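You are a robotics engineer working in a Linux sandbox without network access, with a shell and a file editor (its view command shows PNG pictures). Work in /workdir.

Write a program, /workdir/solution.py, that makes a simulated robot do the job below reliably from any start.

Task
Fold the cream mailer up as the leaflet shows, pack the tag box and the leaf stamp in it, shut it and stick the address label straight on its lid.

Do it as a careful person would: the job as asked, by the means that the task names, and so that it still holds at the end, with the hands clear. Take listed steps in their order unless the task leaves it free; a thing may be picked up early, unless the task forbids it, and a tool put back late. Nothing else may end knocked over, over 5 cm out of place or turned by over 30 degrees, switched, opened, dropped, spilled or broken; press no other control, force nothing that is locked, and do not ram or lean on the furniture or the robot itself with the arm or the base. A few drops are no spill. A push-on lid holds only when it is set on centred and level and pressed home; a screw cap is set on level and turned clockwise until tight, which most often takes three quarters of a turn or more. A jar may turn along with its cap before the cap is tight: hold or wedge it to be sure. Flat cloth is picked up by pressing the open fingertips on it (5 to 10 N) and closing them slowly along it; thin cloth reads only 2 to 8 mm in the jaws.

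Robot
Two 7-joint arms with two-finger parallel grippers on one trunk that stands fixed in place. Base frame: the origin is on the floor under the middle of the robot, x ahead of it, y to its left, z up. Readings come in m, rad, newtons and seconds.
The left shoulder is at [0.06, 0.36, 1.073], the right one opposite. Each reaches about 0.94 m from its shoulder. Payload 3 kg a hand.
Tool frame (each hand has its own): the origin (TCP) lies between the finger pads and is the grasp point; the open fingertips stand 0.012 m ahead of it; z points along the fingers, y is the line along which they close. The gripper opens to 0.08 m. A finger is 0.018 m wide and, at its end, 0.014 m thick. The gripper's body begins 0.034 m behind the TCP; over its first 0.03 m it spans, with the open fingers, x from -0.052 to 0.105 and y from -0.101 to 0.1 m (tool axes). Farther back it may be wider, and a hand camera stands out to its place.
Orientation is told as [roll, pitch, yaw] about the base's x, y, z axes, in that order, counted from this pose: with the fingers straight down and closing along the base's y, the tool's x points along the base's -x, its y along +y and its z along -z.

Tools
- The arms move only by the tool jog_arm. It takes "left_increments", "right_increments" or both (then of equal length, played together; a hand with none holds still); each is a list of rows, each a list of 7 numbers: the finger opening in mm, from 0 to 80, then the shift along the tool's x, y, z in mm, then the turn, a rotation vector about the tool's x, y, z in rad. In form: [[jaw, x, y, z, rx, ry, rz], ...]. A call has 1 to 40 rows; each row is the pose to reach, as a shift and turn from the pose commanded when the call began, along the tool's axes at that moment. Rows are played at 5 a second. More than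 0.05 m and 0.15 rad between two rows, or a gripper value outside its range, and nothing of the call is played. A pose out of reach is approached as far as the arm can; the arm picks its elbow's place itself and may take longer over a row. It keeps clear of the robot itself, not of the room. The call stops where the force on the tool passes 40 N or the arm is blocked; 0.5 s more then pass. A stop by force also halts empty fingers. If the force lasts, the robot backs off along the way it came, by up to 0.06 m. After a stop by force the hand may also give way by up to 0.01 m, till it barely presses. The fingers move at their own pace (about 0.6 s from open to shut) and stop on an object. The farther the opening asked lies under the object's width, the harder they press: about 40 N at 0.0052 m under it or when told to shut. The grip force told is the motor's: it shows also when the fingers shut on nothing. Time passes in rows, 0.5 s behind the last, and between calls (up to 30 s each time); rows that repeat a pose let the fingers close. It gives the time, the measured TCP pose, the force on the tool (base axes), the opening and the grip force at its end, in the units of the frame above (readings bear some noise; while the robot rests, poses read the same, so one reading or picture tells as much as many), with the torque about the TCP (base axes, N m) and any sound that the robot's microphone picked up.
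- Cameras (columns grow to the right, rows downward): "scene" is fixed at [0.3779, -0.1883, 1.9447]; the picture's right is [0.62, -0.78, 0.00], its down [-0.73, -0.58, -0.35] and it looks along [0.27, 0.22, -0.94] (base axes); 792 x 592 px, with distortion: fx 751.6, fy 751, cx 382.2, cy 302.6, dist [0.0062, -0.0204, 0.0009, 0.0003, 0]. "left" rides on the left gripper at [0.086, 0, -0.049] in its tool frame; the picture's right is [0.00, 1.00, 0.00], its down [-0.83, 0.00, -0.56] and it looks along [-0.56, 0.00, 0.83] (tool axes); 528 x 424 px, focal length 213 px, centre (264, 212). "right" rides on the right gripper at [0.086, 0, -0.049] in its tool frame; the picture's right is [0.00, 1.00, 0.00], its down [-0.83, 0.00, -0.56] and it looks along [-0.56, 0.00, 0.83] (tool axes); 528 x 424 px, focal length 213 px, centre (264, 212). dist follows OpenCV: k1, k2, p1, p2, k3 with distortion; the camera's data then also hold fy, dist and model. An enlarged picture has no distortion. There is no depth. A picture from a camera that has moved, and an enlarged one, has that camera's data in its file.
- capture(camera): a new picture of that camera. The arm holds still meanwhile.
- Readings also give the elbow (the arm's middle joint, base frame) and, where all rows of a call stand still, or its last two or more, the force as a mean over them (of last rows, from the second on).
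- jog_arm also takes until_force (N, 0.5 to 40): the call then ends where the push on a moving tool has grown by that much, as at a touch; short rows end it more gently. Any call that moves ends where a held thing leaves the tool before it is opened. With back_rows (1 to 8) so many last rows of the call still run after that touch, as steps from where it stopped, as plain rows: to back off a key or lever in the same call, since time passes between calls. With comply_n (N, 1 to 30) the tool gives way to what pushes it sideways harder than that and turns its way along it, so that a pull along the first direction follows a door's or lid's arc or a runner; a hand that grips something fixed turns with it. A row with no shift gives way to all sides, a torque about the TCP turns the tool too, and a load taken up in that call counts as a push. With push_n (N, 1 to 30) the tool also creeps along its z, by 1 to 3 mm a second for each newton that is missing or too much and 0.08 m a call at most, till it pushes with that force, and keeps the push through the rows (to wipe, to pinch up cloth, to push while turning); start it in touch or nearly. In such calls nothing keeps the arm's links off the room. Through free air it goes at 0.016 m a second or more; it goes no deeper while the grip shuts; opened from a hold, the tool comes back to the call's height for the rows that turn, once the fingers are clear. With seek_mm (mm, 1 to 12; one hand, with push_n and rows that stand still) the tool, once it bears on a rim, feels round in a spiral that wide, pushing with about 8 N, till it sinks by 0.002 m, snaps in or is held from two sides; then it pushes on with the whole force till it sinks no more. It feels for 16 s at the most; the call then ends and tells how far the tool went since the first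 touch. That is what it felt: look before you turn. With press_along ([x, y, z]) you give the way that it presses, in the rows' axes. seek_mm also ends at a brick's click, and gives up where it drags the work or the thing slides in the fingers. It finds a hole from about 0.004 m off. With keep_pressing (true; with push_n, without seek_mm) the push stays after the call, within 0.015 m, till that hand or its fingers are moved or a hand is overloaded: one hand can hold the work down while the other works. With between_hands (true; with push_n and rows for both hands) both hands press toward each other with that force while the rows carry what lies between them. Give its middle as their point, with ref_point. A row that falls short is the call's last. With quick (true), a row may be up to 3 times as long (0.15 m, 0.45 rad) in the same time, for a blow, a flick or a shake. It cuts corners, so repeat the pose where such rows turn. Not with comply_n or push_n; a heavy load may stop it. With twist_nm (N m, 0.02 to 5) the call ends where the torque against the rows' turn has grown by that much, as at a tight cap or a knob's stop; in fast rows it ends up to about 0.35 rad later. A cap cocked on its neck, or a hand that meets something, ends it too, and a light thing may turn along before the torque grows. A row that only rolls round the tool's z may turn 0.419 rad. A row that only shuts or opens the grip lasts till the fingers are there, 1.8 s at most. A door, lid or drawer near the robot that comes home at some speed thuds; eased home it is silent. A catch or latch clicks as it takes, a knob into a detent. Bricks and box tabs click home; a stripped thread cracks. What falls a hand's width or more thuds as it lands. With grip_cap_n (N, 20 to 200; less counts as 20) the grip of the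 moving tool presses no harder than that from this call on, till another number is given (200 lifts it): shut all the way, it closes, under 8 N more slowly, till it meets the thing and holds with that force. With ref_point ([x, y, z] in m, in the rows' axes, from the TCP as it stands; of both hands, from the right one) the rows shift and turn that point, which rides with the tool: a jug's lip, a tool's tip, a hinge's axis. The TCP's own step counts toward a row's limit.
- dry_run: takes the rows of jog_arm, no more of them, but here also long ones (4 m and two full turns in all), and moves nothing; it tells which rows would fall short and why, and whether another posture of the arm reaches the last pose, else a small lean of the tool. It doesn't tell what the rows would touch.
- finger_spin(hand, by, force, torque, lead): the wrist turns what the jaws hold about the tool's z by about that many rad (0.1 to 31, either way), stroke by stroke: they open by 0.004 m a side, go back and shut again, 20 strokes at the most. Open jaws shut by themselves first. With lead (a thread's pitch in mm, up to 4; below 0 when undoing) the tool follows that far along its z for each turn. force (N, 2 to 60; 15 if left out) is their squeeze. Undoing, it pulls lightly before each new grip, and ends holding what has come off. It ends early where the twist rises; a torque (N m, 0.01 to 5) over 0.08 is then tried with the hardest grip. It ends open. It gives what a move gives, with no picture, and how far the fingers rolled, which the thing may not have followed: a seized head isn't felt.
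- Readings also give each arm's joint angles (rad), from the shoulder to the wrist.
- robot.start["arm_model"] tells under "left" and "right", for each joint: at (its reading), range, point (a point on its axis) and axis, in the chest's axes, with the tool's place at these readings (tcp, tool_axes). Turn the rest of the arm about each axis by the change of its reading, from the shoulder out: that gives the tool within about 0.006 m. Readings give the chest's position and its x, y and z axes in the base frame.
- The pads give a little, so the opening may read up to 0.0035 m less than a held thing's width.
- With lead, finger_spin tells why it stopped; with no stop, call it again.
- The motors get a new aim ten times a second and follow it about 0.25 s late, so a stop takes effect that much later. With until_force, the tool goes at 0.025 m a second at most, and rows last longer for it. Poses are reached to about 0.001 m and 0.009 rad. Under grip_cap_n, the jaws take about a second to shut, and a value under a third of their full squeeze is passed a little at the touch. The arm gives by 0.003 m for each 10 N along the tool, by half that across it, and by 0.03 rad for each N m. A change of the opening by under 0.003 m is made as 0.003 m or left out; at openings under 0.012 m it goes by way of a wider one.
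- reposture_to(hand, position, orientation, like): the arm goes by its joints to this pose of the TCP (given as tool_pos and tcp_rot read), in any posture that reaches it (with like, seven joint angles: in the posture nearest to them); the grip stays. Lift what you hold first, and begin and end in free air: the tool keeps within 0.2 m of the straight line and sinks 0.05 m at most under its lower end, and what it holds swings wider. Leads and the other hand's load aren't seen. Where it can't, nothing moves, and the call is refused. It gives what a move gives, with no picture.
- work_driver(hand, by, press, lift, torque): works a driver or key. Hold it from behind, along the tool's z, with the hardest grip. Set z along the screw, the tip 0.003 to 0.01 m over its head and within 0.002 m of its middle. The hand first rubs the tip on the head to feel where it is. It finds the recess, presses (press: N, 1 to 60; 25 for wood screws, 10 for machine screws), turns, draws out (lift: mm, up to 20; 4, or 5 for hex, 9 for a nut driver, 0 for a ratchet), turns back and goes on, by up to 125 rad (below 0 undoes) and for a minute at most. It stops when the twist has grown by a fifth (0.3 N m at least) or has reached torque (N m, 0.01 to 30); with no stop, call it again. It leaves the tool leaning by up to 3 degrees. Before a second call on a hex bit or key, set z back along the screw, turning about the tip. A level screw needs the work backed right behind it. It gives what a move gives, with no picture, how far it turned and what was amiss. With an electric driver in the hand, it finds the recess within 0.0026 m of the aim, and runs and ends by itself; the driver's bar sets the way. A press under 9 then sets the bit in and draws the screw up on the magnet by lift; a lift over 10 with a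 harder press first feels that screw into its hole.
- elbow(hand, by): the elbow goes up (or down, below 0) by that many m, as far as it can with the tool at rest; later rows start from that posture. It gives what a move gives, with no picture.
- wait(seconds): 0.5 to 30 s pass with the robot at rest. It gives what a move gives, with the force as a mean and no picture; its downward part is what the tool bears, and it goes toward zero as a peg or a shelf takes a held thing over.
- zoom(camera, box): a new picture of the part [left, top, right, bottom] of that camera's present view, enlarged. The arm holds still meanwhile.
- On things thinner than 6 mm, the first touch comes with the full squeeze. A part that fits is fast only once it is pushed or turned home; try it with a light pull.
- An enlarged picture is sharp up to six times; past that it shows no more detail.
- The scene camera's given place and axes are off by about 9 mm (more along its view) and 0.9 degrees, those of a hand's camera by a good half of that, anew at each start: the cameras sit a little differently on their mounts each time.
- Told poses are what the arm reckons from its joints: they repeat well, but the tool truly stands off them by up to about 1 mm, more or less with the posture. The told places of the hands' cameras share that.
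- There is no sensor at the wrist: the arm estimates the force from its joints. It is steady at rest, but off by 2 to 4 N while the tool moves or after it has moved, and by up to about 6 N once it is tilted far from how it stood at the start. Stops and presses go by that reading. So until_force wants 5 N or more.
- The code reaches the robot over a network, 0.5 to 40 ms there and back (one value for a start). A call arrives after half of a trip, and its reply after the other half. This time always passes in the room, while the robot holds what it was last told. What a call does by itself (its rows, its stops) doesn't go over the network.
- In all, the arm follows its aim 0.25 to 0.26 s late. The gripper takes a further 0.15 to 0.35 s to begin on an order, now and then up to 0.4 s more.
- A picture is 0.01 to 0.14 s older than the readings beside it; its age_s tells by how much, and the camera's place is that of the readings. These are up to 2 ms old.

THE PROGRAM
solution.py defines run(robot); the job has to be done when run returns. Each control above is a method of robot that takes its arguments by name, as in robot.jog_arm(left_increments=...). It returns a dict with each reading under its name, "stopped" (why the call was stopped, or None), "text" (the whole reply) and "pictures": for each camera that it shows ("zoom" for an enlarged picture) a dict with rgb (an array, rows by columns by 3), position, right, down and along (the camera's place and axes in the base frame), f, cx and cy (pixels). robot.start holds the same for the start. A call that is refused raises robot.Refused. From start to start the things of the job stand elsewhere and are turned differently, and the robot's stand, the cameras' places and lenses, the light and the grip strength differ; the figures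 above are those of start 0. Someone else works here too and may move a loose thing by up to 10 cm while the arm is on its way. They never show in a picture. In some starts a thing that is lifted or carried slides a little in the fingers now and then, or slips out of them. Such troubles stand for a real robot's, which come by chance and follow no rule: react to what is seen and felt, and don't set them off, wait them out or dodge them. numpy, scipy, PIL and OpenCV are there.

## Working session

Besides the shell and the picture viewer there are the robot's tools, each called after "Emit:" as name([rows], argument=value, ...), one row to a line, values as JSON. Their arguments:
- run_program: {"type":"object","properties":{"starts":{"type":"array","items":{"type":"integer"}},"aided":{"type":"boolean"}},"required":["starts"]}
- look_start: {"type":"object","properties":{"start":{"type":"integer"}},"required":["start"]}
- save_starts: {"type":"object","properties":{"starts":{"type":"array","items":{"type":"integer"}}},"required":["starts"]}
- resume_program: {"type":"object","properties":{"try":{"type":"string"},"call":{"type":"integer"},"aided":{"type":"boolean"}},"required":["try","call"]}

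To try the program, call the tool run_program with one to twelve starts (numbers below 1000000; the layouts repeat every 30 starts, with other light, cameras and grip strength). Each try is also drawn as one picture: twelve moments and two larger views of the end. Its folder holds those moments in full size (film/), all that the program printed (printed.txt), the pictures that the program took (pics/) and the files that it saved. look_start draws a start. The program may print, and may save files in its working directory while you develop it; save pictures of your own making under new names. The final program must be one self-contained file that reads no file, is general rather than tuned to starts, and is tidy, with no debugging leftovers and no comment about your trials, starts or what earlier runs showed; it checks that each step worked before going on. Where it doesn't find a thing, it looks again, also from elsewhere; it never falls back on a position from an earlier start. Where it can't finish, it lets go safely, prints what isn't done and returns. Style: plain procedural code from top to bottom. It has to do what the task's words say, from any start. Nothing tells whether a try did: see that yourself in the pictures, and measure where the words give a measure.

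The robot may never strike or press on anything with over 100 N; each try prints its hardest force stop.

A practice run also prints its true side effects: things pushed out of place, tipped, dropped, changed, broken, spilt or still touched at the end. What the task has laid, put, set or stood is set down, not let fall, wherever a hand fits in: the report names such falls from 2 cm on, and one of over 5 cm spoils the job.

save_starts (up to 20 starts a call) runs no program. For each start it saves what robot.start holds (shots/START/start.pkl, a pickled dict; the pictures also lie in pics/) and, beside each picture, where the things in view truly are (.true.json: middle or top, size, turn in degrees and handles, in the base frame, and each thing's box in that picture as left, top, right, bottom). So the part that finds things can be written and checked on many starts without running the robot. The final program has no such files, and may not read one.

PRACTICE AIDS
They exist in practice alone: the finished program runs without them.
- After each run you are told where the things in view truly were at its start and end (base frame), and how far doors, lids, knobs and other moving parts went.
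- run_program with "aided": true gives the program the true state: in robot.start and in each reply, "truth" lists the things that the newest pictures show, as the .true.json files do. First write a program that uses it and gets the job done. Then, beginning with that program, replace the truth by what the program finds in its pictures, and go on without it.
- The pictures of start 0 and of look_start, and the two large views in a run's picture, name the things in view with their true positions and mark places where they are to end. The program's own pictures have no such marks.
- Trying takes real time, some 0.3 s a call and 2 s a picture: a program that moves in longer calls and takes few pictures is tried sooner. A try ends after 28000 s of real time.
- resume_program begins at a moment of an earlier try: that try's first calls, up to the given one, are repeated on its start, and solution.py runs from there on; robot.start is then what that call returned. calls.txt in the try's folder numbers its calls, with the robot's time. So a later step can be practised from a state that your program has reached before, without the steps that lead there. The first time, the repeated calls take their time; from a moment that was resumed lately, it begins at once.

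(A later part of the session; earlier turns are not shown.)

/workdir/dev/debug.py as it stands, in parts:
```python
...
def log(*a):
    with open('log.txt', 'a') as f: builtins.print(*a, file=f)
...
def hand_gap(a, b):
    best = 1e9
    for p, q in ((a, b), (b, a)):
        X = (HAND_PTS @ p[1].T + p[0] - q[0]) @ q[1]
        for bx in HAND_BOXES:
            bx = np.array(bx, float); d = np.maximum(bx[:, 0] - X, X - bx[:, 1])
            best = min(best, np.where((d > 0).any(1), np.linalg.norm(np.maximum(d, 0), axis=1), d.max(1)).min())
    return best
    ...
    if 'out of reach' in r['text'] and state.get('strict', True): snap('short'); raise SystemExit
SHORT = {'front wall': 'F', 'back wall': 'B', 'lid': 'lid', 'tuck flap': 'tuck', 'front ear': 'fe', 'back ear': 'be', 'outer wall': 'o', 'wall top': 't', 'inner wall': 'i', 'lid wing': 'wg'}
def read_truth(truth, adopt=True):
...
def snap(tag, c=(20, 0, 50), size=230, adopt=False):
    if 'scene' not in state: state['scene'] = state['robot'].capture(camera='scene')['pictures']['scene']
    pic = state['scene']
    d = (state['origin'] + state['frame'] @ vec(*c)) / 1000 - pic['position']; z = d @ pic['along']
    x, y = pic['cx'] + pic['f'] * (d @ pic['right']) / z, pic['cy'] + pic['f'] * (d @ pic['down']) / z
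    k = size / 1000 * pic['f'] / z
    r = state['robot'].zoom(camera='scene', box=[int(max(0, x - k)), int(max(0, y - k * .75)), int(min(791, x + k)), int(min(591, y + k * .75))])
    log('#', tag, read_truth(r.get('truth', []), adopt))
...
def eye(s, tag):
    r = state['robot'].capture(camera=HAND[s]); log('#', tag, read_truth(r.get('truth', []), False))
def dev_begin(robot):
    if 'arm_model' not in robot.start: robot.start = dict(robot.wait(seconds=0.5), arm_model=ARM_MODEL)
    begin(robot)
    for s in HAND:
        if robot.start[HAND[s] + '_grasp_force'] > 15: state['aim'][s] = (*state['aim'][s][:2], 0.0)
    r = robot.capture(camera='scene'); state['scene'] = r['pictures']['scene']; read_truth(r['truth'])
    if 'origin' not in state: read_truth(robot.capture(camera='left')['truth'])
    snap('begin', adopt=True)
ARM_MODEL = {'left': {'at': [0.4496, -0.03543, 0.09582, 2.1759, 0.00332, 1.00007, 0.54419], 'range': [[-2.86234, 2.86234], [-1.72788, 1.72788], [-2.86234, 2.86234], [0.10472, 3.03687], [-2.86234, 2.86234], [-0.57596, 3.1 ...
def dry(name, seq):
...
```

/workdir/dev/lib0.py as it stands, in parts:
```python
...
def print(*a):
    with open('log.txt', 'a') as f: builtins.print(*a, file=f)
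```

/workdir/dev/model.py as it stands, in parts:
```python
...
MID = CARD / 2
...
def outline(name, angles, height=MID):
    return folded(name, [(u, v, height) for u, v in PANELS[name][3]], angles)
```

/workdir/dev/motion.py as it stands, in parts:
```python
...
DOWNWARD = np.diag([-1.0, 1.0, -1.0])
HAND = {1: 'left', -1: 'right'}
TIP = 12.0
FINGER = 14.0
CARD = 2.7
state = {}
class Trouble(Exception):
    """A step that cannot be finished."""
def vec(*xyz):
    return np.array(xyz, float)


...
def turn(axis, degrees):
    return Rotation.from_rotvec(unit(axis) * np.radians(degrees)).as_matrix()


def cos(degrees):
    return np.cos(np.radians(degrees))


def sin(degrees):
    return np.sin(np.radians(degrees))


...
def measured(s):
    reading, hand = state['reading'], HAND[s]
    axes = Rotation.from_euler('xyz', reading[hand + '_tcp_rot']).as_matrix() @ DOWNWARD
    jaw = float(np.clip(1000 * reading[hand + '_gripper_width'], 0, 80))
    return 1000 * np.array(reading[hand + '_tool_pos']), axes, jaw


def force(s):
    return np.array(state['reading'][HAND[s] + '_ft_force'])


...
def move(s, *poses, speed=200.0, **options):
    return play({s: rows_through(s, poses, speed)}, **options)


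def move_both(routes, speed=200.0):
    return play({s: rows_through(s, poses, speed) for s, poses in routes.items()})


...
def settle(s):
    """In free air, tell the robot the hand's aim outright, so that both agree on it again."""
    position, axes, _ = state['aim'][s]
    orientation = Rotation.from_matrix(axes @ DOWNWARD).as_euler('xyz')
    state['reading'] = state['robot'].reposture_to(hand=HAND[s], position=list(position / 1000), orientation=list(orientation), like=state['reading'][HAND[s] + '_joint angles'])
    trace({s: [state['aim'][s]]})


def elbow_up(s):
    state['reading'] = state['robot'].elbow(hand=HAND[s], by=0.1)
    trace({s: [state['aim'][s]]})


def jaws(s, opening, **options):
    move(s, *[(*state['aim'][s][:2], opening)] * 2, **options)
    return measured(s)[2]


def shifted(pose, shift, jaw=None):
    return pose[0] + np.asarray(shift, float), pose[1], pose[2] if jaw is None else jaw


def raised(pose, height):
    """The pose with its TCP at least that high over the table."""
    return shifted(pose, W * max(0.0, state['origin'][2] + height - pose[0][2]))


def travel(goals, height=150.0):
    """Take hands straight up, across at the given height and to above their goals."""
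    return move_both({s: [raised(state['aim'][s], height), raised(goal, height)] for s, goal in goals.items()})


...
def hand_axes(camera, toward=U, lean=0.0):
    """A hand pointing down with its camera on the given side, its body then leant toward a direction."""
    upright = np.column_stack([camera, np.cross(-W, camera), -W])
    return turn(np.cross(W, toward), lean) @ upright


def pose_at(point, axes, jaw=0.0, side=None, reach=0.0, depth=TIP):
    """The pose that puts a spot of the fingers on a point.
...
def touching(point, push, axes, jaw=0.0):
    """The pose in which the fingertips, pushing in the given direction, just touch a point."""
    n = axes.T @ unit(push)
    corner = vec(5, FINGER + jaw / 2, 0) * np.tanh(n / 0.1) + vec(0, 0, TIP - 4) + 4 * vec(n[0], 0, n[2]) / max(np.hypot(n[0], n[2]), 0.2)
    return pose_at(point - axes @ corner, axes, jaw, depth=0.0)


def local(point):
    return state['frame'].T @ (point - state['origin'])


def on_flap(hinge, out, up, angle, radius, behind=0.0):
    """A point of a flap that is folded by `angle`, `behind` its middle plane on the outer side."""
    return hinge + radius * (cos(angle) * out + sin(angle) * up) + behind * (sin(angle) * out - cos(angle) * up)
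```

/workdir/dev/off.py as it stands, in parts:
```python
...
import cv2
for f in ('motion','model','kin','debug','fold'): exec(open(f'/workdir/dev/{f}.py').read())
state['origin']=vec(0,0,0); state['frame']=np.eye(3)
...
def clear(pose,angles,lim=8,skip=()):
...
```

```bash
cd /workdir; cp dev/fold.py dev/fold_old.py; cat > dev/fold.py <<'E'


# ---------------------------------------------------------------- holding the mailer

def park(s, height=200.0):
    """Take a hand out to its side of the mailer."""
    travel({s: pose_at(vec(-50, s * 270, height), hand_axes(s * V), 60)}, height)


def inspect(s, *names):
    """Look at the mailer from above one side."""
    travel({s: pose_at(vec(-55, s * 85, 175), hand_axes(s * V), 80)}, 187)
    settle(s)
    return look(s, *names)


def press(s, point, axes, jaw=0.0, depth=9.0):
    """Hold the flat blank down with the fingertips."""
    target = touching(point, -W, axes, jaw)
    travel({s: target})
    move(s, shifted(target, 12 * W), shifted(target, 4 * W))
    move(s, shifted(target, -depth * W), speed=15)


def bear_down(s, depth):
    move(s, shifted(state['aim'][s], -depth * W), speed=15)


def lift_off(s):
    move(s, shifted(state['aim'][s], 18 * W), speed=60, loose=True)


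def take_hold(s, grip, back, what, thickest=5.0, squeeze=0.0):
    """Come in along the fingers, shut them and check that card is between them."""
    move(s, shifted(grip, -back * grip[1][:, 2]), grip, speed=130)
    width = jaws(s, squeeze)
    if not 1.5 < width < thickest:
        raise Trouble(f'the {what} is not in the fingers')


def let_go(s, opening=28.0, back=55.0):
    jaws(s, opening)
    move(s, shifted(state['aim'][s], 6 * W - back * state['aim'][s][1][:, 2]))


def hold_front_wall(s, lean=15.0, height=38.0):
    grip = pose_at(vec(-59, s * 55, height), hand_axes(s * V, s * V, lean), 34)
    travel({s: shifted(grip, -50 * grip[1][:, 2])}, 120)
    take_hold(s, grip, 50, 'front wall')


def hold_side_wall(s):
    grip = pose_at(vec(-38, s * 90, 40), hand_axes(-U, -U, 12), 32)
    travel({s: shifted(grip, -40 * grip[1][:, 2])}, 130)
    take_hold(s, grip, 40, 'side wall', thickest=13.0, squeeze=6.0)
    bear_down(s, 5)


def hold_lid(s, depth):
    """Grip the upright lid by its top corner and press the mailer onto the table with it."""
    grip = pose_at(vec(61, s * 86, 158), hand_axes(s * V, s * V, 48), 64, depth=0.0)
    travel({s: shifted(grip, state['frame'] @ vec(-31, s * 120, 0))}, 195)
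    take_hold(s, grip, 70, 'lid')
    bear_down(s, depth)


# ---------------------------------------------------------------- raising flaps off the table

def slide_blank(place):
    """Slide the flat blank to a place where both hands reach all of it, and turn it square to the robot."""
    axes = hand_axes(V)
    for _ in range(4):
        travel({1: pose_at(vec(0, 0, 0), axes, 70)}, 170)
        before = state['origin']
        find_blank(1)
        if np.linalg.norm(state['origin'] - before) > 20:
            continue
        if np.linalg.norm(state['origin'] - place) < 14 and abs(heading()) < 2.5:
            return
        press(1, vec(0, 0, CARD), axes, 70, depth=4.0)
        pressed = state['aim'][1]
        arrived = shifted(pressed, place - state['origin'])
        square = arrived[0], state['frame'].T @ pressed[1], pressed[2]
        move(1, arrived, square, speed=60, loose=True)
        lift_off(1)
        state.update(origin=place, frame=np.eye(3))
    raise Trouble('the blank does not stay where it is slid')


def feel_table(s, spot, axes):
    """The height at which the table reads under this hand, felt through the card."""
    tip = pose_at(spot + CARD * W, axes)
    move(s, shifted(tip, 12 * W), shifted(tip, 4 * W))
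    for _ in range(3):
        move(s, shifted(tip, 2.5 * W))
        stopped = move(s, shifted(tip, -2 * W), speed=3)
        floor = local(measured(s)[0])[2] - TIP - CARD
        move(s, shifted(tip, 6 * W))
        if not stopped:
            break
    return floor


def lift_edge(s, hinge, out, length, axes, floor, squeeze, feel, top, hold):
    """Push a finger's corner against a flap's edge and carry the edge up by friction."""
    def corner(point):
        return pose_at(point, axes, side=-out, reach=FINGER)

    edge = hinge + length * out + (floor - MID) * W
    move(s, corner(edge + 10 * out + 9 * W), corner(edge + 10 * out + 4 * W), speed=100)
    move(s, corner(edge + 8 * out + 1.6 * W), corner(edge + 3 * out + 1.6 * W), speed=12)
    skim = (2.1 - (local(measured(s)[0])[2] - TIP - floor)) * W
    move(s, corner(edge + 2 * out + skim), corner(edge - feel * out + skim), speed=8)
    slack = (local(measured(s)[0]) - edge) @ out - FINGER
    log('   floor', round(floor, 2), 'height', round(local(measured(s)[0])[2] - TIP - floor, 2), 'slack', round(slack, 2))
    start = hinge + slack * out + (floor + 0.2) * W
    move(s, *[corner(on_flap(start, out, W, angle, length - squeeze, 0.8)) for angle in (0, 3, *np.linspace(10, top, top // 8))], loose=True)
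    pause(hold)
    move(s, *[corner(on_flap(hinge, out, W, angle, length + gap)) for angle, gap in ((top - 4, 12), (top - 25, 35))], speed=100, loose=True)


def raise_flap(s, name, hinge, out, length, camera, least, squeeze=3.5, feel=4.5, top=80, hold=2.0):
    """Lift a flap off the table until it stays up by at least `least` degrees."""
    axes = hand_axes(camera)
    for attempt in range(5):
        travel({s: pose_at(hinge + (length + 10) * out, axes, 70)}, 120)
        look(s)
        floor = feel_table(s, hinge + (length - 18) * out - MID * W, axes)
        lift_edge(s, hinge, out, length, axes, floor - 0.15 * attempt, squeeze + 0.5 * attempt, feel + attempt, top, hold)
        move(s, shifted(raised(state['aim'][s], 110), 0, 70))
        if look(s, name, low=0, high=60) >= least:
            return
    raise Trouble(f'a flap ({name}) does not come up')


def fold_back_ear(s):
    """Push a raised back ear right over, so that it springs back to upright."""
    hinge, out, axes = vec(84, s * 90, MID), s * V, hand_axes(-U, s * V, 20)

    def corner(point):
        return pose_at(point, axes, side=-out, reach=FINGER)

    under = [hinge + 56 * (cos(a) * out + sin(a) * W) - 13 * W - 4 * out for a in range(35, 76, 10)]
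    over = [on_flap(hinge, out, W, a, 42, MID) for a in np.linspace(85, 153, 9)]
    back = [on_flap(hinge, out, W, a, r, MID) for a, r in ((130, 42), (110, 42), (90, 42), (70, 48), (70, 80))]
    entry = hinge + 62 * out + 14 * W
    for _ in range(3):
        move(s, corner(entry + 12 * out + 50 * W), corner(entry))
        move(s, *map(corner, [entry - 12 * out] + under + over), speed=50, loose=True)
        pause(10)
        move(s, *map(corner, back), speed=80, loose=True)
        travel({s: pose_at(vec(60, s * 190, 0), hand_axes(-U), 70)}, 120)
        if look(s, ('back ear', s), low=20, high=110) > 80:
            return
    raise Trouble('a back ear does not stand')


def crease_side(s):
    """Stand up the back ear and raise the inner wall on one side."""
    holding = hand_axes(-s * V, -s * V, 25)
    travel({s: pose_at(vec(84, s * 170, 0), hand_axes(-U), 70), -s: pose_at(vec(-20, -s * 100, 0), holding, 60)})
    press(-s, vec(-20, -s * 30, CARD), holding, 60, depth=7.5)
    raise_flap(s, ('back ear', s), vec(84, s * 90, MID), s * V, 56, -U, least=24)
    fold_back_ear(s)
    raise_flap(s, ('inner', s), vec(-20, s * 159, MID), s * V, 58, -U, least=30, hold=6.0)
    lift_off(-s)


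def fold_front_wall():
    """Scoop the slightly raised front wall up with the narrow side of the fingers and push it right over."""
    hinge, out = vec(-59, -4, MID), -U

    def axes(a):
        return hand_axes(out, out, np.interp(a, (60, 150), (12, 27)))

    def under(a, gap=0.0):
        tip = on_flap(hinge, out, W, a, 59 - np.interp(a, (20, 50), (4, 1)), MID) + gap * out + 9 * axes(a)[:, 0] + 13 * axes(a)[:, 2]
        return pose_at(tip + max(0, 4 - tip[2]) * W, axes(a))

    def over(a):
        return touching(on_flap(hinge, out, W, a, np.interp(a, (85, 125, 150), (48, 52, 47)), MID), -on_flap(0, out, W, a, 0, 1), axes(a))

    move(1, shifted(under(12, 25), 70 * W), shifted(under(12, 25), 25 * W), shifted(under(12, 14), 4 * W), under(12, 10))
    move(1, *map(under, range(12, 77, 8)), *map(over, np.linspace(85, 149, 9)), speed=40, loose=True)
    pause(14)
    move(1, *map(over, (130, 110, 90, 75)), shifted(over(75), state['frame'] @ (20 * out + 30 * W)), speed=80, loose=True)


def stand_front_wall():
    travel({-1: pose_at(vec(10, -170, 0), hand_axes(-V)), 1: pose_at(vec(-128, 60, 0), hand_axes(V), 70)})
    press(-1, vec(10, -40, CARD), turn(V, 20) @ hand_axes(U, -V, 20), depth=11.5)
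    raise_flap(1, 'front', vec(-59, 24, MID), -U, 59, V, least=13, squeeze=5.5, feel=10, top=50, hold=3.0)
    for _ in range(3):
        fold_front_wall()
        travel({1: pose_at(vec(-100, 70, 0), hand_axes(V), 70)}, 130)
        if look(1, 'front', low=5, high=110) > 76:
            lift_off(-1)
            travel({-1: pose_at(vec(0, -170, 0), hand_axes(-V), 60)})
            return
    raise Trouble('the front wall does not stand')


# ---------------------------------------------------------------- erecting the tray

def fold_front_ear(s):
    """Sweep a front ear round until it nearly lies on the front wall, while the other hand holds that wall."""
    axes, hinge = hand_axes(s * V, s * V, 8), vec(-59, s * 90, 37)

    def sweep(angle):
        return touching(on_flap(hinge, s * V, U, angle, 38, MID), -on_flap(0, s * V, U, angle, 0, 1), axes)

    travel({s: pose_at(vec(-75, s * 150, 0), hand_axes(s * V), 70)}, 130)
    hold_front_wall(-s)
    state['angles']['front'] = 90
    for _ in range(3):
        look(s)
        start = shifted(sweep(0), state['frame'] @ (-18 * U))
        travel({s: start}, 110)
        move(s, start)
        path = [sweep(a) for a in (*range(0, 150, 10), 153)]
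        move(s, *path, speed=60, loose=True)
        pause(10)
        move(s, *path[:6:-1], raised(path[7], 110), speed=100, loose=True)
        travel({s: pose_at(vec(-75, s * 150, 0), hand_axes(s * V), 70)}, 130)
        if look(s, ('front ear', s), low=0, high=110) > 80:
            return
    raise Trouble('a front ear does not stay in')


def raise_back_wall():
    """Turn the back wall up by its left ear in two goes; the right hand then holds it by the lid."""
    def held(angle, lean, jaw):
        return pose_at(on_flap(vec(59, 90, MID), U, W, angle, 33, -41), hand_axes(-U, U, lean), jaw, depth=0.0)

    travel({1: pose_at(vec(120, 90, 0), hand_axes(-U, U, 20), 34)}, 130)
    for start, end, lean in ((0, 58, 46), (20, 89, 50)):
        jaws(1, 34)
        take_hold(1, held(start, lean, 34), 40, 'back ear')
        move(1, *[held(angle, lean + start - angle, 0) for angle in np.linspace(start, end, 13)], speed=60)
        pause(3)
    state['angles'].update(back=87, lid=2)
    let_go(-1)
    hold_lid(-1, 11)
    let_go(1, 34, 60)


def seat_tabs(s, astride):
    """Press the rolled wall down with the palm, its halves held lightly together, until its tabs click home."""
    depth, clicked = 9.0, False
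    for jaw in (8, 11.5, 7.5, 11.5, 8.5, 11.5):
        jaws(s, jaw, loose=True)
        for _ in range(4):
            stopped = move(s, astride(depth, jaw), astride(depth, jaw), speed=8, loose=True)
            clicked = clicked or 'click' in state['heard']
            if stopped or force(s)[2] > 31 or clicked and jaw < 9:
                break
            depth -= min(3.0, (34 - force(s)[2]) / 2.6)
        depth += 3 * bool(stopped)
        pause(2)
        clicked = clicked or 'click' in state['heard']
        if clicked and jaw > 9:
            break
    return clicked


def roll_over(s):
    """Stand a side wall up, roll it over the ears and lock it in the slots."""
    upright = hand_axes(-U)

    def pulled(outer, inner, jaw=0.0):
        point = vec(-6, s * 93, MID)
        for angle, length in ((outer, 59), ((outer + inner) / 2, 7), (inner, 36)):
            point = on_flap(point, s * V, W, angle, length)
        return pose_at(point, hand_axes(-U, s * V, 90 - inner), jaw)

    def inner_finger(v, w, jaw, reach):
        return pose_at(vec(-6, s * v, w), upright, jaw, side=-s * V, reach=jaw / 2 + reach)

    def over(angle, radius, jaw, reach):
        _, v, w = on_flap(vec(0, 90, 60), W, -V, angle, radius, 3)
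        return inner_finger(v, w, jaw, reach)

    def astride(w, jaw, v=90.5):
        return pose_at(vec(-6, s * v, w), upright, jaw)

    travel({s: pose_at(vec(-30, s * 150, 0), upright, 70)}, 160)
    settle(s)
    look(s)
    take_hold(s, shifted(pulled(0, 64, 70), -2 * W), 60, 'inner wall')
    move(s, *[pulled(outer, min(64 + outer, 112)) for outer in range(0, 91, 6)], speed=80)
    pause(4)
    jaws(s, 60)
    move(s, inner_finger(75, 135, 70, FINGER))
    for _ in range(3):
        move(s, inner_finger(165, 135, 70, FINGER), inner_finger(165, 88, 70, FINGER))
        move(s, *[over(a, 45 + a / 13, 70, FINGER) for a in range(0, 91, 10)], speed=80, loose=True)
        move(s, *[over(a, 38, min(70, 38 * sin(a) + 3 * abs(cos(a)) + 6 + 0.4 * (135 - a)), 0) for a in np.linspace(90, 135, 7)], speed=60, loose=True)
        move(s, astride(33, 28, 83), astride(27, 20), astride(25, 16), astride(19, 16), speed=20, loose=True)
        locked = seat_tabs(s, astride)
        move(s, astride(30, 24), astride(40, 60), astride(135, 60), speed=100, loose=True)
        if locked:
            state['angles'].update({(part, s): 90 for part in ('outer', 'top', 'inner', 'front ear', 'back ear')})
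            return
    raise Trouble('a side wall does not lock')


def erect_tray(place):
    """Fold the blank into an open tray and slide that to the given place."""
    crease_side(1)
    crease_side(-1)
    stand_front_wall()
    fold_front_ear(-1)
    let_go(1)
    fold_front_ear(1)
    raise_back_wall()
    roll_over(1)
    hold_front_wall(1, lean=32, height=42)
    bear_down(1, 5)
    let_go(-1, 40, 70)
    travel({-1: pose_at(vec(-30, -200, 0), hand_axes(-U), 70)}, 190)
    roll_over(-1)
    state['angles'].update(back=90, lid=0)
    travel({-1: pose_at(vec(-50, -330, 0), hand_axes(-U), 70)}, 190)
    bear_down(1, -4)
    move(1, shifted(state['aim'][1], place - state['origin']), speed=80)
    state['origin'] = place
    let_go(1)
    inspect(1)
    park(1)


# ---------------------------------------------------------------- packing and shutting

def pack(name, v):
    """Carry a thing from the board into the tray."""
    width, height = THINGS[name][1:3]
    for _ in range(4):
        centre, turned = find_thing(name)
        grip = centre + (height / 2 - 9 + TIP) * W, hand_axes(-vec(cos(turned), sin(turned), 0)), width + 24.0
        travel({-1: grip}, 130)
        move(-1, shifted(grip, 25 * W))
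        move(-1, grip, speed=60)
        held = jaws(-1, 0)
        if abs(held - width) < 5:
            break
        jaws(-1, 80)
    else:
        raise Trouble(f'the {name} cannot be picked up')
    place = pose_at(vec(0, v, 19.5), hand_axes(-U))
    travel({-1: place}, 130)
    move(-1, shifted(place, 15 * W), speed=120)
    move(-1, place, speed=30)
    jaws(-1, held + 7)
    move(-1, raised(state['aim'][-1], 130))


def fold_tuck():
    """Push the tuck flap forward and down while the right hand holds the lid."""
    axes = hand_axes(-U)

    def sweep(angle):
        radius = np.interp(angle, (75, 105), (42, 33))
        return touching(on_flap(vec(61, 25, 175.3), W, -U, angle, radius, MID), -on_flap(0, W, -U, angle, 0, 1), axes)

    for _ in range(3):
        hold_lid(-1, 8)
        start = shifted(sweep(0), state['frame'] @ (18 * U))
        travel({1: start}, 265)
        move(1, start)
        path = [sweep(a) for a in range(0, 116, 10)] + [sweep(115)]
        move(1, *path, speed=60, loose=True)
        pause(8)
        move(1, *path[:5:-1], raised(path[6], 265), speed=100, loose=True)
        park(1, 255)
        let_go(-1, 40, 70)
        park(-1)
        if inspect(1, 'tuck') > 55:
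            return
    raise Trouble('the tuck flap does not stay folded')


def fold_wing(s):
    """Sweep a wing of the upright lid round until it nearly lies on the lid, while the other hand holds the tray."""
    axes = hand_axes(s * V, s * V, 65)

    def sweep(angle):
        hinge = vec(60 - 9 * cos(angle), s * 82.6, 122)
        return touching(on_flap(hinge, s * V, -U, angle, 40, MID), -on_flap(0, s * V, -U, angle, 0, 1), axes)

    travel({s: pose_at(vec(-50, s * 200, 0), hand_axes(s * V), 70)}, 170)
    hold_side_wall(-s)
    for _ in range(3):
        look(s)
        start = shifted(sweep(0), state['frame'] @ (30 * U))
        aside = shifted(start, state['frame'] @ (s * 40 * V))
        move(s, shifted(aside, state['frame'] @ (-70 * U + 20 * W)), aside, start)
        path = [sweep(a) for a in (*range(0, 150, 10), 154)]
        move(s, *path, speed=60, loose=True)
        pause(11)
        move(s, *path[:7:-1], shifted(path[8], state['frame'] @ (s * 60 * V)), speed=100, loose=True)
        travel({s: pose_at(vec(-50, s * 200, 0), hand_axes(s * V), 70)}, 170)
        if look(s, ('wing', s), low=0, high=120) > 86:
            let_go(-s)
            return
    raise Trouble('a wing of the lid does not stay in')


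def shut_lid():
    """Take lid and tuck flap between the fingers like a roof, lead the flap into the tray and press the lid home."""
    hinge = vec(61, 0, 60.35)

    def roof(tilt, fold, spare=0.0):
        axes = hand_axes(V, U, min(45, 53 - tilt))
        front = on_flap(on_flap(hinge, W, -U, tilt, 115), W, -U, tilt + fold, 31, MID)
        normal, back = on_flap(0, W, -U, tilt, 0, 1), axes[:, 1] * np.sign(axes[0, 1])
        jaw = (MID + spare - (front - hinge) @ normal) / (back @ normal)
        return pose_at(front + jaw / 2 * back, axes, jaw)

    def pushed(u, w, pitch, jaw):
        return pose_at(vec(u, 0, w), hand_axes(V, U, pitch), jaw, side=U, reach=jaw / 2)

    park(-1)
    inspect(1, 'lid', 'tuck')
    lid, tuck = state['angles']['lid'], state['angles']['tuck']
    start = roof(lid, tuck - 20, 18)
    above = shifted(start, -45 * start[1][:, 2])
    travel({1: above}, 265)
    move(1, above, start)
    move(1, roof(lid, tuck, 12), roof(lid + 3, tuck + 3, 9), roof(10, tuck + 8, 6), roof(15, 87, 3), roof(15, 95, 2), roof(15, 103, 1), roof(15, 112), speed=30, loose=True)
    move(1, *[roof(tilt, 112) for tilt in range(20, 73, 4)], speed=70, loose=True)
    move(1, pushed(-1, 78, -15, 53), pushed(-2, 75, -10, 56), pushed(-3, 72, -5, 62), speed=15, loose=True)
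    move(1, pushed(-3, 70, -3, 70), pushed(-3, 68, -1, 79), pushed(-3, 68, -1, 79), speed=15, loose=True)
    move(1, pushed(-4, 62, 0, 79), pushed(-4, 54, 0, 79), speed=10, loose=True)
    pause(6)
    move(1, raised(state['aim'][1], 150), loose=True)
    state['origin'] = state['origin'] - 12 * state['frame'][:, 0]
    state['angles'].update(lid=91, tuck=88)
    if inspect(1, 'lid') < 85:
        raise Trouble('the lid does not stay shut')


# ---------------------------------------------------------------- the label

def pick_label():
    """Pinch the right corner of the label where it overhangs the feeder, and peel it off; return that corner's u on the lid."""
    centre, turned, overhang = find_label()
    deep, left = vec(cos(turned), sin(turned), 0), vec(-sin(turned), cos(turned), 0)
    axes = hand_axes(-deep, -left, 67)
    grip = centre + 28 * overhang * deep - 28 * left + 4.5 * W - TIP * axes[:, 2], axes, 26.0
    away = shifted(grip, -40 * left + 12 * W)
    travel({-1: away}, 190)
    move(-1, away, shifted(grip, -18 * left + 3 * W), speed=120)
    move(-1, grip, speed=40)
    jaws(-1, 0)
    move(-1, shifted(state['aim'][-1], 15 * W), shifted(state['aim'][-1], 55 * W + 15 * overhang * deep), speed=25, loose=True)
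    return 28 * overhang


def dab(u, v, axes):
    spot = touching(vec(u, v, 61.7), -W, axes)
    move(1, shifted(spot, 6 * W), speed=120)
    move(1, shifted(spot, -3.5 * W), shifted(spot, -3.5 * W), speed=20, loose=True)


def stick_label():
    """Lay the label's free end on the lid, press it on with the other hand, let go and press down the rest."""
    u = pick_label()

    def held(v, w, jaw=0.0):
        return pose_at(vec(u, v, w), hand_axes(-U, -V, 62), jaw, depth=0.0)

    inspect(1)
    presser = hand_axes(V, V, 15)
    travel({-1: held(-46, 140), 1: pose_at(vec(0, 120, 130), presser)}, 160)
    move(-1, held(-46, 120), speed=100)
    move(-1, held(-46, 111), held(-50, 100), held(-53.5, 88), speed=20, loose=True)
    move(1, pose_at(vec(0, 14, 100), presser))
    dab(0, 14, presser)
    move(-1, *[held(-54, 92, 10)] * 3, loose=True)
    move(-1, held(-80, 94, 10), speed=20, loose=True)
    move(-1, held(-150, 170, 10))
    park(-1)
    lift_off(1)
    for v in np.linspace(16, -58, 8):
        dab(0, v, hand_axes(-U, V, 10))
        move(1, shifted(state['aim'][1], 10 * W))
    inspect(1)
    park(1)


def run(robot):
    begin(robot)
    flat_place, tray_place = survey()
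    slide_blank(flat_place)
    calibrate_cameras()
    erect_tray(tray_place)
    pack('tag box', 28)
    pack('leaf stamp', -30)
    fold_tuck()
    fold_wing(1)
    fold_wing(-1)
    shut_lid()
    stick_label()
E
cat > dev/aided.py <<'E'


# ---------------------------------------------------------------- stand-ins for vision (development only)
import pickle
THINGS = {'tag box': (90, 48, 17), 'leaf stamp': (45, 45, 18)}
TRUE_NAME = {'front': 'front wall', 'back': 'back wall', 'lid': 'lid', 'tuck': 'tuck flap'}
for _s in HAND:
    for _k, _n in (('front ear', 'front ear'), ('back ear', 'back ear'), ('outer', 'outer wall'), ('top', 'wall top'), ('inner', 'inner wall'), ('wing', 'lid wing')):
        TRUE_NAME[_k, _s] = HAND[_s] + ' ' + _n
def true_angles():
    return {k: state['true']['cream mailer ' + n]['now'] for k, n in TRUE_NAME.items() if 'cream mailer ' + n in state['true']}
def record(s, kind, names=(), **more):
    r = state['robot'].capture(camera=HAND[s]); read_truth(r.get('truth', []), False)
    belief = dict(origin=state.get('origin'), frame=state.get('frame'), angles=dict(state.get('angles', {})))
    snap(f'{kind} {HAND[s]} {names or ""}', adopt=True)
    with open('looks.pkl', 'ab') as f:
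        pickle.dump(dict(s=s, kind=kind, names=names, picture=r['pictures'][HAND[s]], hands={k: measured(k) for k in HAND}, belief=belief, origin=state['origin'], frame=state['frame'], angles=true_angles(), true=dict(state['true']), **more), f)
def look(s, *names, low=0, high=120):
    record(s, 'look', names, low=low, high=high)
    t = true_angles()
    for n in names: state['angles'][n] = t[n]
    return t[names[0]] if names else None
def find_blank(s): record(s, 'blank')
def survey():
    state['angles'] = {}
    for s in HAND: elbow_up(s)
    move_both({s: [raised(state['aim'][s], 300), (vec(580, s * 200, 1150), hand_axes(-U, U, 8), 80.0)] for s in HAND})
    for s in HAND: record(s, 'survey')
    o = state['origin']; board = 1000 * state['true']['address label']['centre'][1] + 108
    far = (outline('tuck', {}) @ state['frame'].T + o)[:, 0].max() + 25
    x = min(max(525, o[0] - 60), far - 300); y = np.clip(board + 305, 135, max(240, board + 259))
    log('places', x, y, board, far)
    move(-1, (vec(450, -330, 1000), DOWNWARD, 80.0))
    return vec(x, y, 740), vec(max(x, 525), max(board + 175, 120), 740)
def calibrate_cameras():
    for s in (1, -1):
        park(-s, 250)
        for spot, camera in ((vec(-60, s * 20, 250), -U), (vec(20, s * 90, 150), s * V), (vec(80, s * 110, 210), U)):
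            move(s, pose_at(spot, hand_axes(camera), 80)); record(s, 'calib')
        move(s, pose_at(vec(0, s * 170, 210), hand_axes(s * V), 80))
def hover(name):
    p = 1000 * vec(*state['true'][name]['centre'])
    travel({-1: (p - 40 * U, DOWNWARD, 80.0)}, 190); record(-1, name)
    x = state['true'][name]; return 1000 * vec(*x['centre']), x['yaw']
def find_thing(name):
    c, yaw = hover(name); return c, (yaw + 45) % 90 - 45
def find_label():
    c, yaw = hover('address label'); return c + 0.5 * W, (yaw + 45) % 90 - 45, (-1 if abs(yaw + 90) < 45 else 1)
_pause = pause
def pause(seconds):
    _pause(seconds)
    if state['heard']: log('  ', state['heard'])
    if seconds >= 2: snap('hold')
_begin = begin
def begin(robot):
    if 'arm_model' not in robot.start: robot.start = dict(robot.wait(seconds=0.5), arm_model=ARM_MODEL)
    _begin(robot)
    for s in HAND:
        if robot.start[HAND[s] + '_grasp_force'] > 15: state['aim'][s] = (*state['aim'][s][:2], 0.0)
    r = robot.capture(camera='scene'); state['scene'] = r['pictures']['scene']; read_truth(r['truth'])
    for c in ('left', 'right'): read_truth(robot.capture(camera=c)['truth'])
    snap('begin', adopt=True); state['angles'] = true_angles(); state['strict'] = False
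E
python3 - <<'E'
s=open('/workdir/dev/motion.py').read()
s=s.replace("def on_flap(","""def heading():
    return np.degrees(np.arctan2(state['frame'][1, 0], state['frame'][0, 0]))


def on_flap(""")
open('/workdir/dev/motion.py','w').write(s)
s=open('/workdir/dev/debug.py').read()
a=s.index("def dev_begin"); b=s.index("ARM_MODEL = ")
s=s[:a]+s[b:]
open('/workdir/dev/debug.py','w').write(s)
E
cat > dev/mk.sh <<'E'
#!/bin/bash
# usage: mk.sh            -> whole program with the stand-ins for vision
#        mk.sh - <<EOF body of run() EOF
cd /workdir; { cat dev/motion.py dev/model.py dev/kin.py dev/debug.py dev/aided.py dev/fold.py; if [ "$1" = - ]; then echo; echo; echo "def run(robot):"; echo "    begin(robot)"; sed 's/^/    /'; fi; } > solution.py; python3 -m py_compile solution.py
E
dev/mk.sh; python3 - <<'E'
import re
s=open('/workdir/dev/off.py').read().replace("('motion','model','kin','debug','fold')","('motion','model','kin','debug','aided','fold')"); open('/workdir/dev/off.py','w').write(s)
exec(s)
A={('back ear',1):91,('inner',1):42}
print('pin',clear(touching(vec(-20,30,CARD),-W,hand_axes(V,V,25),60),A,10))
A.update({('back ear',-1):91,('inner',-1):42})
print('press',clear(touching(vec(10,-40,CARD),-W,turn(V,20)@hand_axes(U,-V,20),0),A,10))
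print('feel',clear(pose_at(vec(84,128,CARD),hand_axes(-U)),{},10), hand_gap(pose_at(vec(84,128,CARD),hand_axes(-U)),touching(vec(-20,-30,CARD),-W,hand_axes(-V,-V,25),60)))
H=touching(vec(10,-40,CARD),-W,turn(V,20)@hand_axes(U,-V,20),0)
print('feel front',clear(pose_at(vec(-100,24,CARD),hand_axes(V)),A,10), hand_gap(pose_at(vec(-100,24,CARD),hand_axes(V)),H), hand_gap(pose_at(vec(-128,24,108),hand_axes(V),70),H))
E
```

```text
pin tip+~base:0 tip-~base:0 tip-~front:0 body~back earL:8 cam~outerL:8
press tip+~base:1 tip-~base:5 body~back earR:8
feel tip+~back earL:-0 tip-~back earL:-0 55.23086696058044
feel front tip+~front:-0 tip-~front:-0 7.00645439440644 48.23492650443695
```

```bash
cd /workdir && ls && cat dev/mk.sh && cat dev/motion.py dev/model.py
```

```text
__pycache__
dev
pics
runs
shots
solution.py
start0
v
#!/bin/bash
# usage: mk.sh            -> whole program with the stand-ins for vision
#        mk.sh - <<EOF body of run() EOF
cd /workdir; { cat dev/motion.py dev/model.py dev/kin.py dev/debug.py dev/aided.py dev/fold.py; if [ "$1" = - ]; then echo; echo; echo "def run(robot):"; echo "    begin(robot)"; sed 's/^/    /'; fi; } > solution.py; python3 -m py_compile solution.py
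import re

import numpy as np
from scipy.optimize import least_squares
from scipy.spatial.transform import Rotation

U, V, W = np.eye(3)
DOWNWARD = np.diag([-1.0, 1.0, -1.0])
HAND = {1: 'left', -1: 'right'}
TIP = 12.0
FINGER = 14.0
CARD = 2.7
state = {}


class Trouble(Exception):
    """A step that cannot be finished."""


def vec(*xyz):
    return np.array(xyz, float)


def unit(v):
    return np.asarray(v, float) / np.linalg.norm(v)


def turn(axis, degrees):
    return Rotation.from_rotvec(unit(axis) * np.radians(degrees)).as_matrix()


def cos(degrees):
    return np.cos(np.radians(degrees))


def sin(degrees):
    return np.sin(np.radians(degrees))


# ---------------------------------------------------------------- arm motion
# Lengths are in mm. A pose is (TCP position, tool axes, jaw opening) in the base frame.

def begin(robot):
    state.update(robot=robot, reading=robot.start, aim={})
    state['arms'] = robot.start['arm_model']
    state['chest'] = 1000 * np.array(robot.start['chest position']), np.array(robot.start['chest axes']).T
    for s in HAND:
        state['aim'][s] = measured(s)


def measured(s):
    reading, hand = state['reading'], HAND[s]
    axes = Rotation.from_euler('xyz', reading[hand + '_tcp_rot']).as_matrix() @ DOWNWARD
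    jaw = float(np.clip(1000 * reading[hand + '_gripper_width'], 0, 80))
    return 1000 * np.array(reading[hand + '_tool_pos']), axes, jaw


def force(s):
    return np.array(state['reading'][HAND[s] + '_ft_force'])


def sounds():
    return ''.join(line for line in state['reading']['text'].splitlines() if line.startswith('heard'))


def as_row(s, pose):
    origin, axes, _ = state['aim'][s]
    shift = axes.T @ (pose[0] - origin)
    spin = Rotation.from_matrix(axes.T @ pose[1]).as_rotvec()
    return [float(x) for x in (pose[2], *shift, *spin)]


def rows_through(s, poses, speed=200.0):
    """Poses five a second that lead from the present aim through the given ones."""
    rows, last = [], state['aim'][s]
    for pose in poses:
        spin = Rotation.from_matrix(last[1].T @ pose[1]).as_rotvec()
        count = max(np.linalg.norm(pose[0] - last[0]) / (speed / 5), np.linalg.norm(spin) / 0.14, 1)
        count = int(np.ceil(count - 1e-6))
        for k in np.arange(1, count + 1) / count:
            rows.append((last[0] + k * (pose[0] - last[0]), last[1] @ Rotation.from_rotvec(k * spin).as_matrix(), pose[2]))
        last = pose
    return rows


def play(paths, loose=False, **options):
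    """Play rows for one or both hands; return why the robot stopped early, or None.

    With `loose`, the rows go on when card that the fingers were only pushing gets away from them.
    """
    count = max(len(rows) for rows in paths.values())
    paths = {s: rows + rows[-1:] * (count - len(rows)) for s, rows in paths.items()}
    first, repeats, state['heard'] = 0, 0, ''
    while first < count:
        batch = {s: rows[first:first + 40] for s, rows in paths.items()}
        increments = {HAND[s] + '_increments': [as_row(s, pose) for pose in rows] for s, rows in batch.items()}
        state['reading'] = state['robot'].jog_arm(**increments, **options)
        text, stopped = state['reading']['text'], state['reading']['stopped']
        heard = state['heard'] + sounds()
        for s, rows in batch.items():
            state['aim'][s] = rows[-1]
        trace(batch)
        if stopped:
            recover(batch)
        state['heard'] = heard
        if stopped and loose and 'held thing' in stopped and repeats < 4:
            first += int(re.search(r'stopped in row (\d+)', text).group(1)) - 1
            repeats += 1
        elif stopped or 'out of reach' in text:
            return stopped or 'out of reach'
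        else:
            first += 40
    return None


def recover(moved):
    """After a stop the robot aims at where its hands are; a hand that was holding the work presses again."""
    wanted = state['aim']
    state['aim'] = {s: (*measured(s)[:2], wanted[s][2]) for s in HAND}
    for s in HAND:
        if s not in moved and np.linalg.norm(wanted[s][0] - state['aim'][s][0]) > 3 and not state.get('recovering'):
            state['recovering'] = True
            move(s, wanted[s], speed=15, loose=True)
            state['recovering'] = False


def move(s, *poses, speed=200.0, **options):
    return play({s: rows_through(s, poses, speed)}, **options)


def move_both(routes, speed=200.0):
    return play({s: rows_through(s, poses, speed) for s, poses in routes.items()})


def pause(seconds):
    state['reading'] = state['robot'].wait(seconds=seconds)
    state['heard'] = sounds()


def settle(s):
    """In free air, tell the robot the hand's aim outright, so that both agree on it again."""
    position, axes, _ = state['aim'][s]
    orientation = Rotation.from_matrix(axes @ DOWNWARD).as_euler('xyz')
    state['reading'] = state['robot'].reposture_to(hand=HAND[s], position=list(position / 1000), orientation=list(orientation), like=state['reading'][HAND[s] + '_joint angles'])
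    trace({s: [state['aim'][s]]})


def elbow_up(s):
    state['reading'] = state['robot'].elbow(hand=HAND[s], by=0.1)
    trace({s: [state['aim'][s]]})


def jaws(s, opening, **options):
    move(s, *[(*state['aim'][s][:2], opening)] * 2, **options)
    return measured(s)[2]


def shifted(pose, shift, jaw=None):
    return pose[0] + np.asarray(shift, float), pose[1], pose[2] if jaw is None else jaw


def raised(pose, height):
    """The pose with its TCP at least that high over the table."""
    return shifted(pose, W * max(0.0, state['origin'][2] + height - pose[0][2]))


def travel(goals, height=150.0):
    """Take hands straight up, across at the given height and to above their goals."""
    return move_both({s: [raised(state['aim'][s], height), raised(goal, height)] for s, goal in goals.items()})


# ---------------------------------------------------------------- poses in the mailer's frame
# u runs from the front wall to the lid, v to the left, w up; the origin is under the middle of the base.

def hand_axes(camera, toward=U, lean=0.0):
    """A hand pointing down with its camera on the given side, its body then leant toward a direction."""
    upright = np.column_stack([camera, np.cross(-W, camera), -W])
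    return turn(np.cross(W, toward), lean) @ upright


def pose_at(point, axes, jaw=0.0, side=None, reach=0.0, depth=TIP):
    """The pose that puts a spot of the fingers on a point.

    The spot lies `depth` ahead of the TCP and `reach` from it along the jaws, toward `side`.
    """
    tcp = np.asarray(point, float) - depth * axes[:, 2]
    if side is not None:
        tcp = tcp - reach * axes[:, 1] * np.sign(axes[:, 1] @ side)
    return state['origin'] + state['frame'] @ tcp, state['frame'] @ axes, float(jaw)


def touching(point, push, axes, jaw=0.0):
    """The pose in which the fingertips, pushing in the given direction, just touch a point."""
    n = axes.T @ unit(push)
    corner = vec(5, FINGER + jaw / 2, 0) * np.tanh(n / 0.1) + vec(0, 0, TIP - 4) + 4 * vec(n[0], 0, n[2]) / max(np.hypot(n[0], n[2]), 0.2)
    return pose_at(point - axes @ corner, axes, jaw, depth=0.0)


def local(point):
    return state['frame'].T @ (point - state['origin'])


def heading():
    return np.degrees(np.arctan2(state['frame'][1, 0], state['frame'][0, 0]))


def on_flap(hinge, out, up, angle, radius, behind=0.0):
    """A point of a flap that is folded by `angle`, `behind` its middle plane on the outer side."""
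    return hinge + radius * (cos(angle) * out + sin(angle) * up) + behind * (sin(angle) * out - cos(angle) * up)


# ---------------------------------------------------------------- the mailer's panels
# Each panel: its parent, a point of its crease, the way it points when flat, and its outline (u, v).
MID = CARD / 2


def mirrored(half):
    return half + [(u, -v) for u, v in reversed(half)]


PANELS = {
    'base': (None, None, None, mirrored([(-59, 93), (59, 93)])),
    'front': ('base', (-59, 0), -U, mirrored([(-108, 0), (-111, 7), (-118, 10), (-118, 90), (-59, 90)])),
    'back': ('base', (59, 0), U, mirrored([(59, 90), (118, 90)])),
    'lid': ('back', (118, 0), U, mirrored([(118, 82.6), (233, 82.6)])),
    'tuck': ('lid', (233, 0), U, mirrored([(233, 77.6), (268, 77.6), (280.7, 72.3), (286, 59.6)])),
}
for s in HAND:
    EAR = [(62, 90), (116.5, 90), (114.5, 121), (101, 146), (66, 146)]
    WING = [(120.5, 82.6), (226, 82.6), (224, 112), (209, 132.4), (169, 132.4), (147, 121), (131, 104)]
    PANELS['front ear', s] = 'front', (0, s * 90), s * V, [(-u, s * v) for u, v in EAR]
    PANELS['back ear', s] = 'back', (0, s * 90), s * V, [(u, s * v) for u, v in EAR]
    PANELS['wing', s] = 'lid', (0, s * 82.6), s * V, [(u, s * v) for u, v in WING]
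    PANELS['outer', s] = 'base', (0, s * 93), s * V, [(-60.6, s * 93), (-60.6, s * 152), (60.6, s * 152), (60.6, s * 93)]
    PANELS['top', s] = ('outer', s), (0, s * 152), s * V, [(-56, s * 152), (-56, s * 159), (56, s * 159), (56, s * 152)]
    PANELS['inner', s] = ('top', s), (0, s * 159), s * V, [(-56, s * 159), (-53.5, s * 217), (53.5, s * 217), (56, s * 159)]


def folded(name, points, angles):
    """Where points of the flat blank that belong to a panel lie once the creases are turned."""
    points = np.asarray(points, float)
    parent, crease, out, _ = PANELS[name]
    if parent is None:
        return points
    pivot = vec(*crease, MID)
    return folded(parent, (points - pivot) @ turn(np.cross(out, W), angles.get(name, 0.0)).T + pivot, angles)


def outline(name, angles, height=MID):
    return folded(name, [(u, v, height) for u, v in PANELS[name][3]], angles)
```

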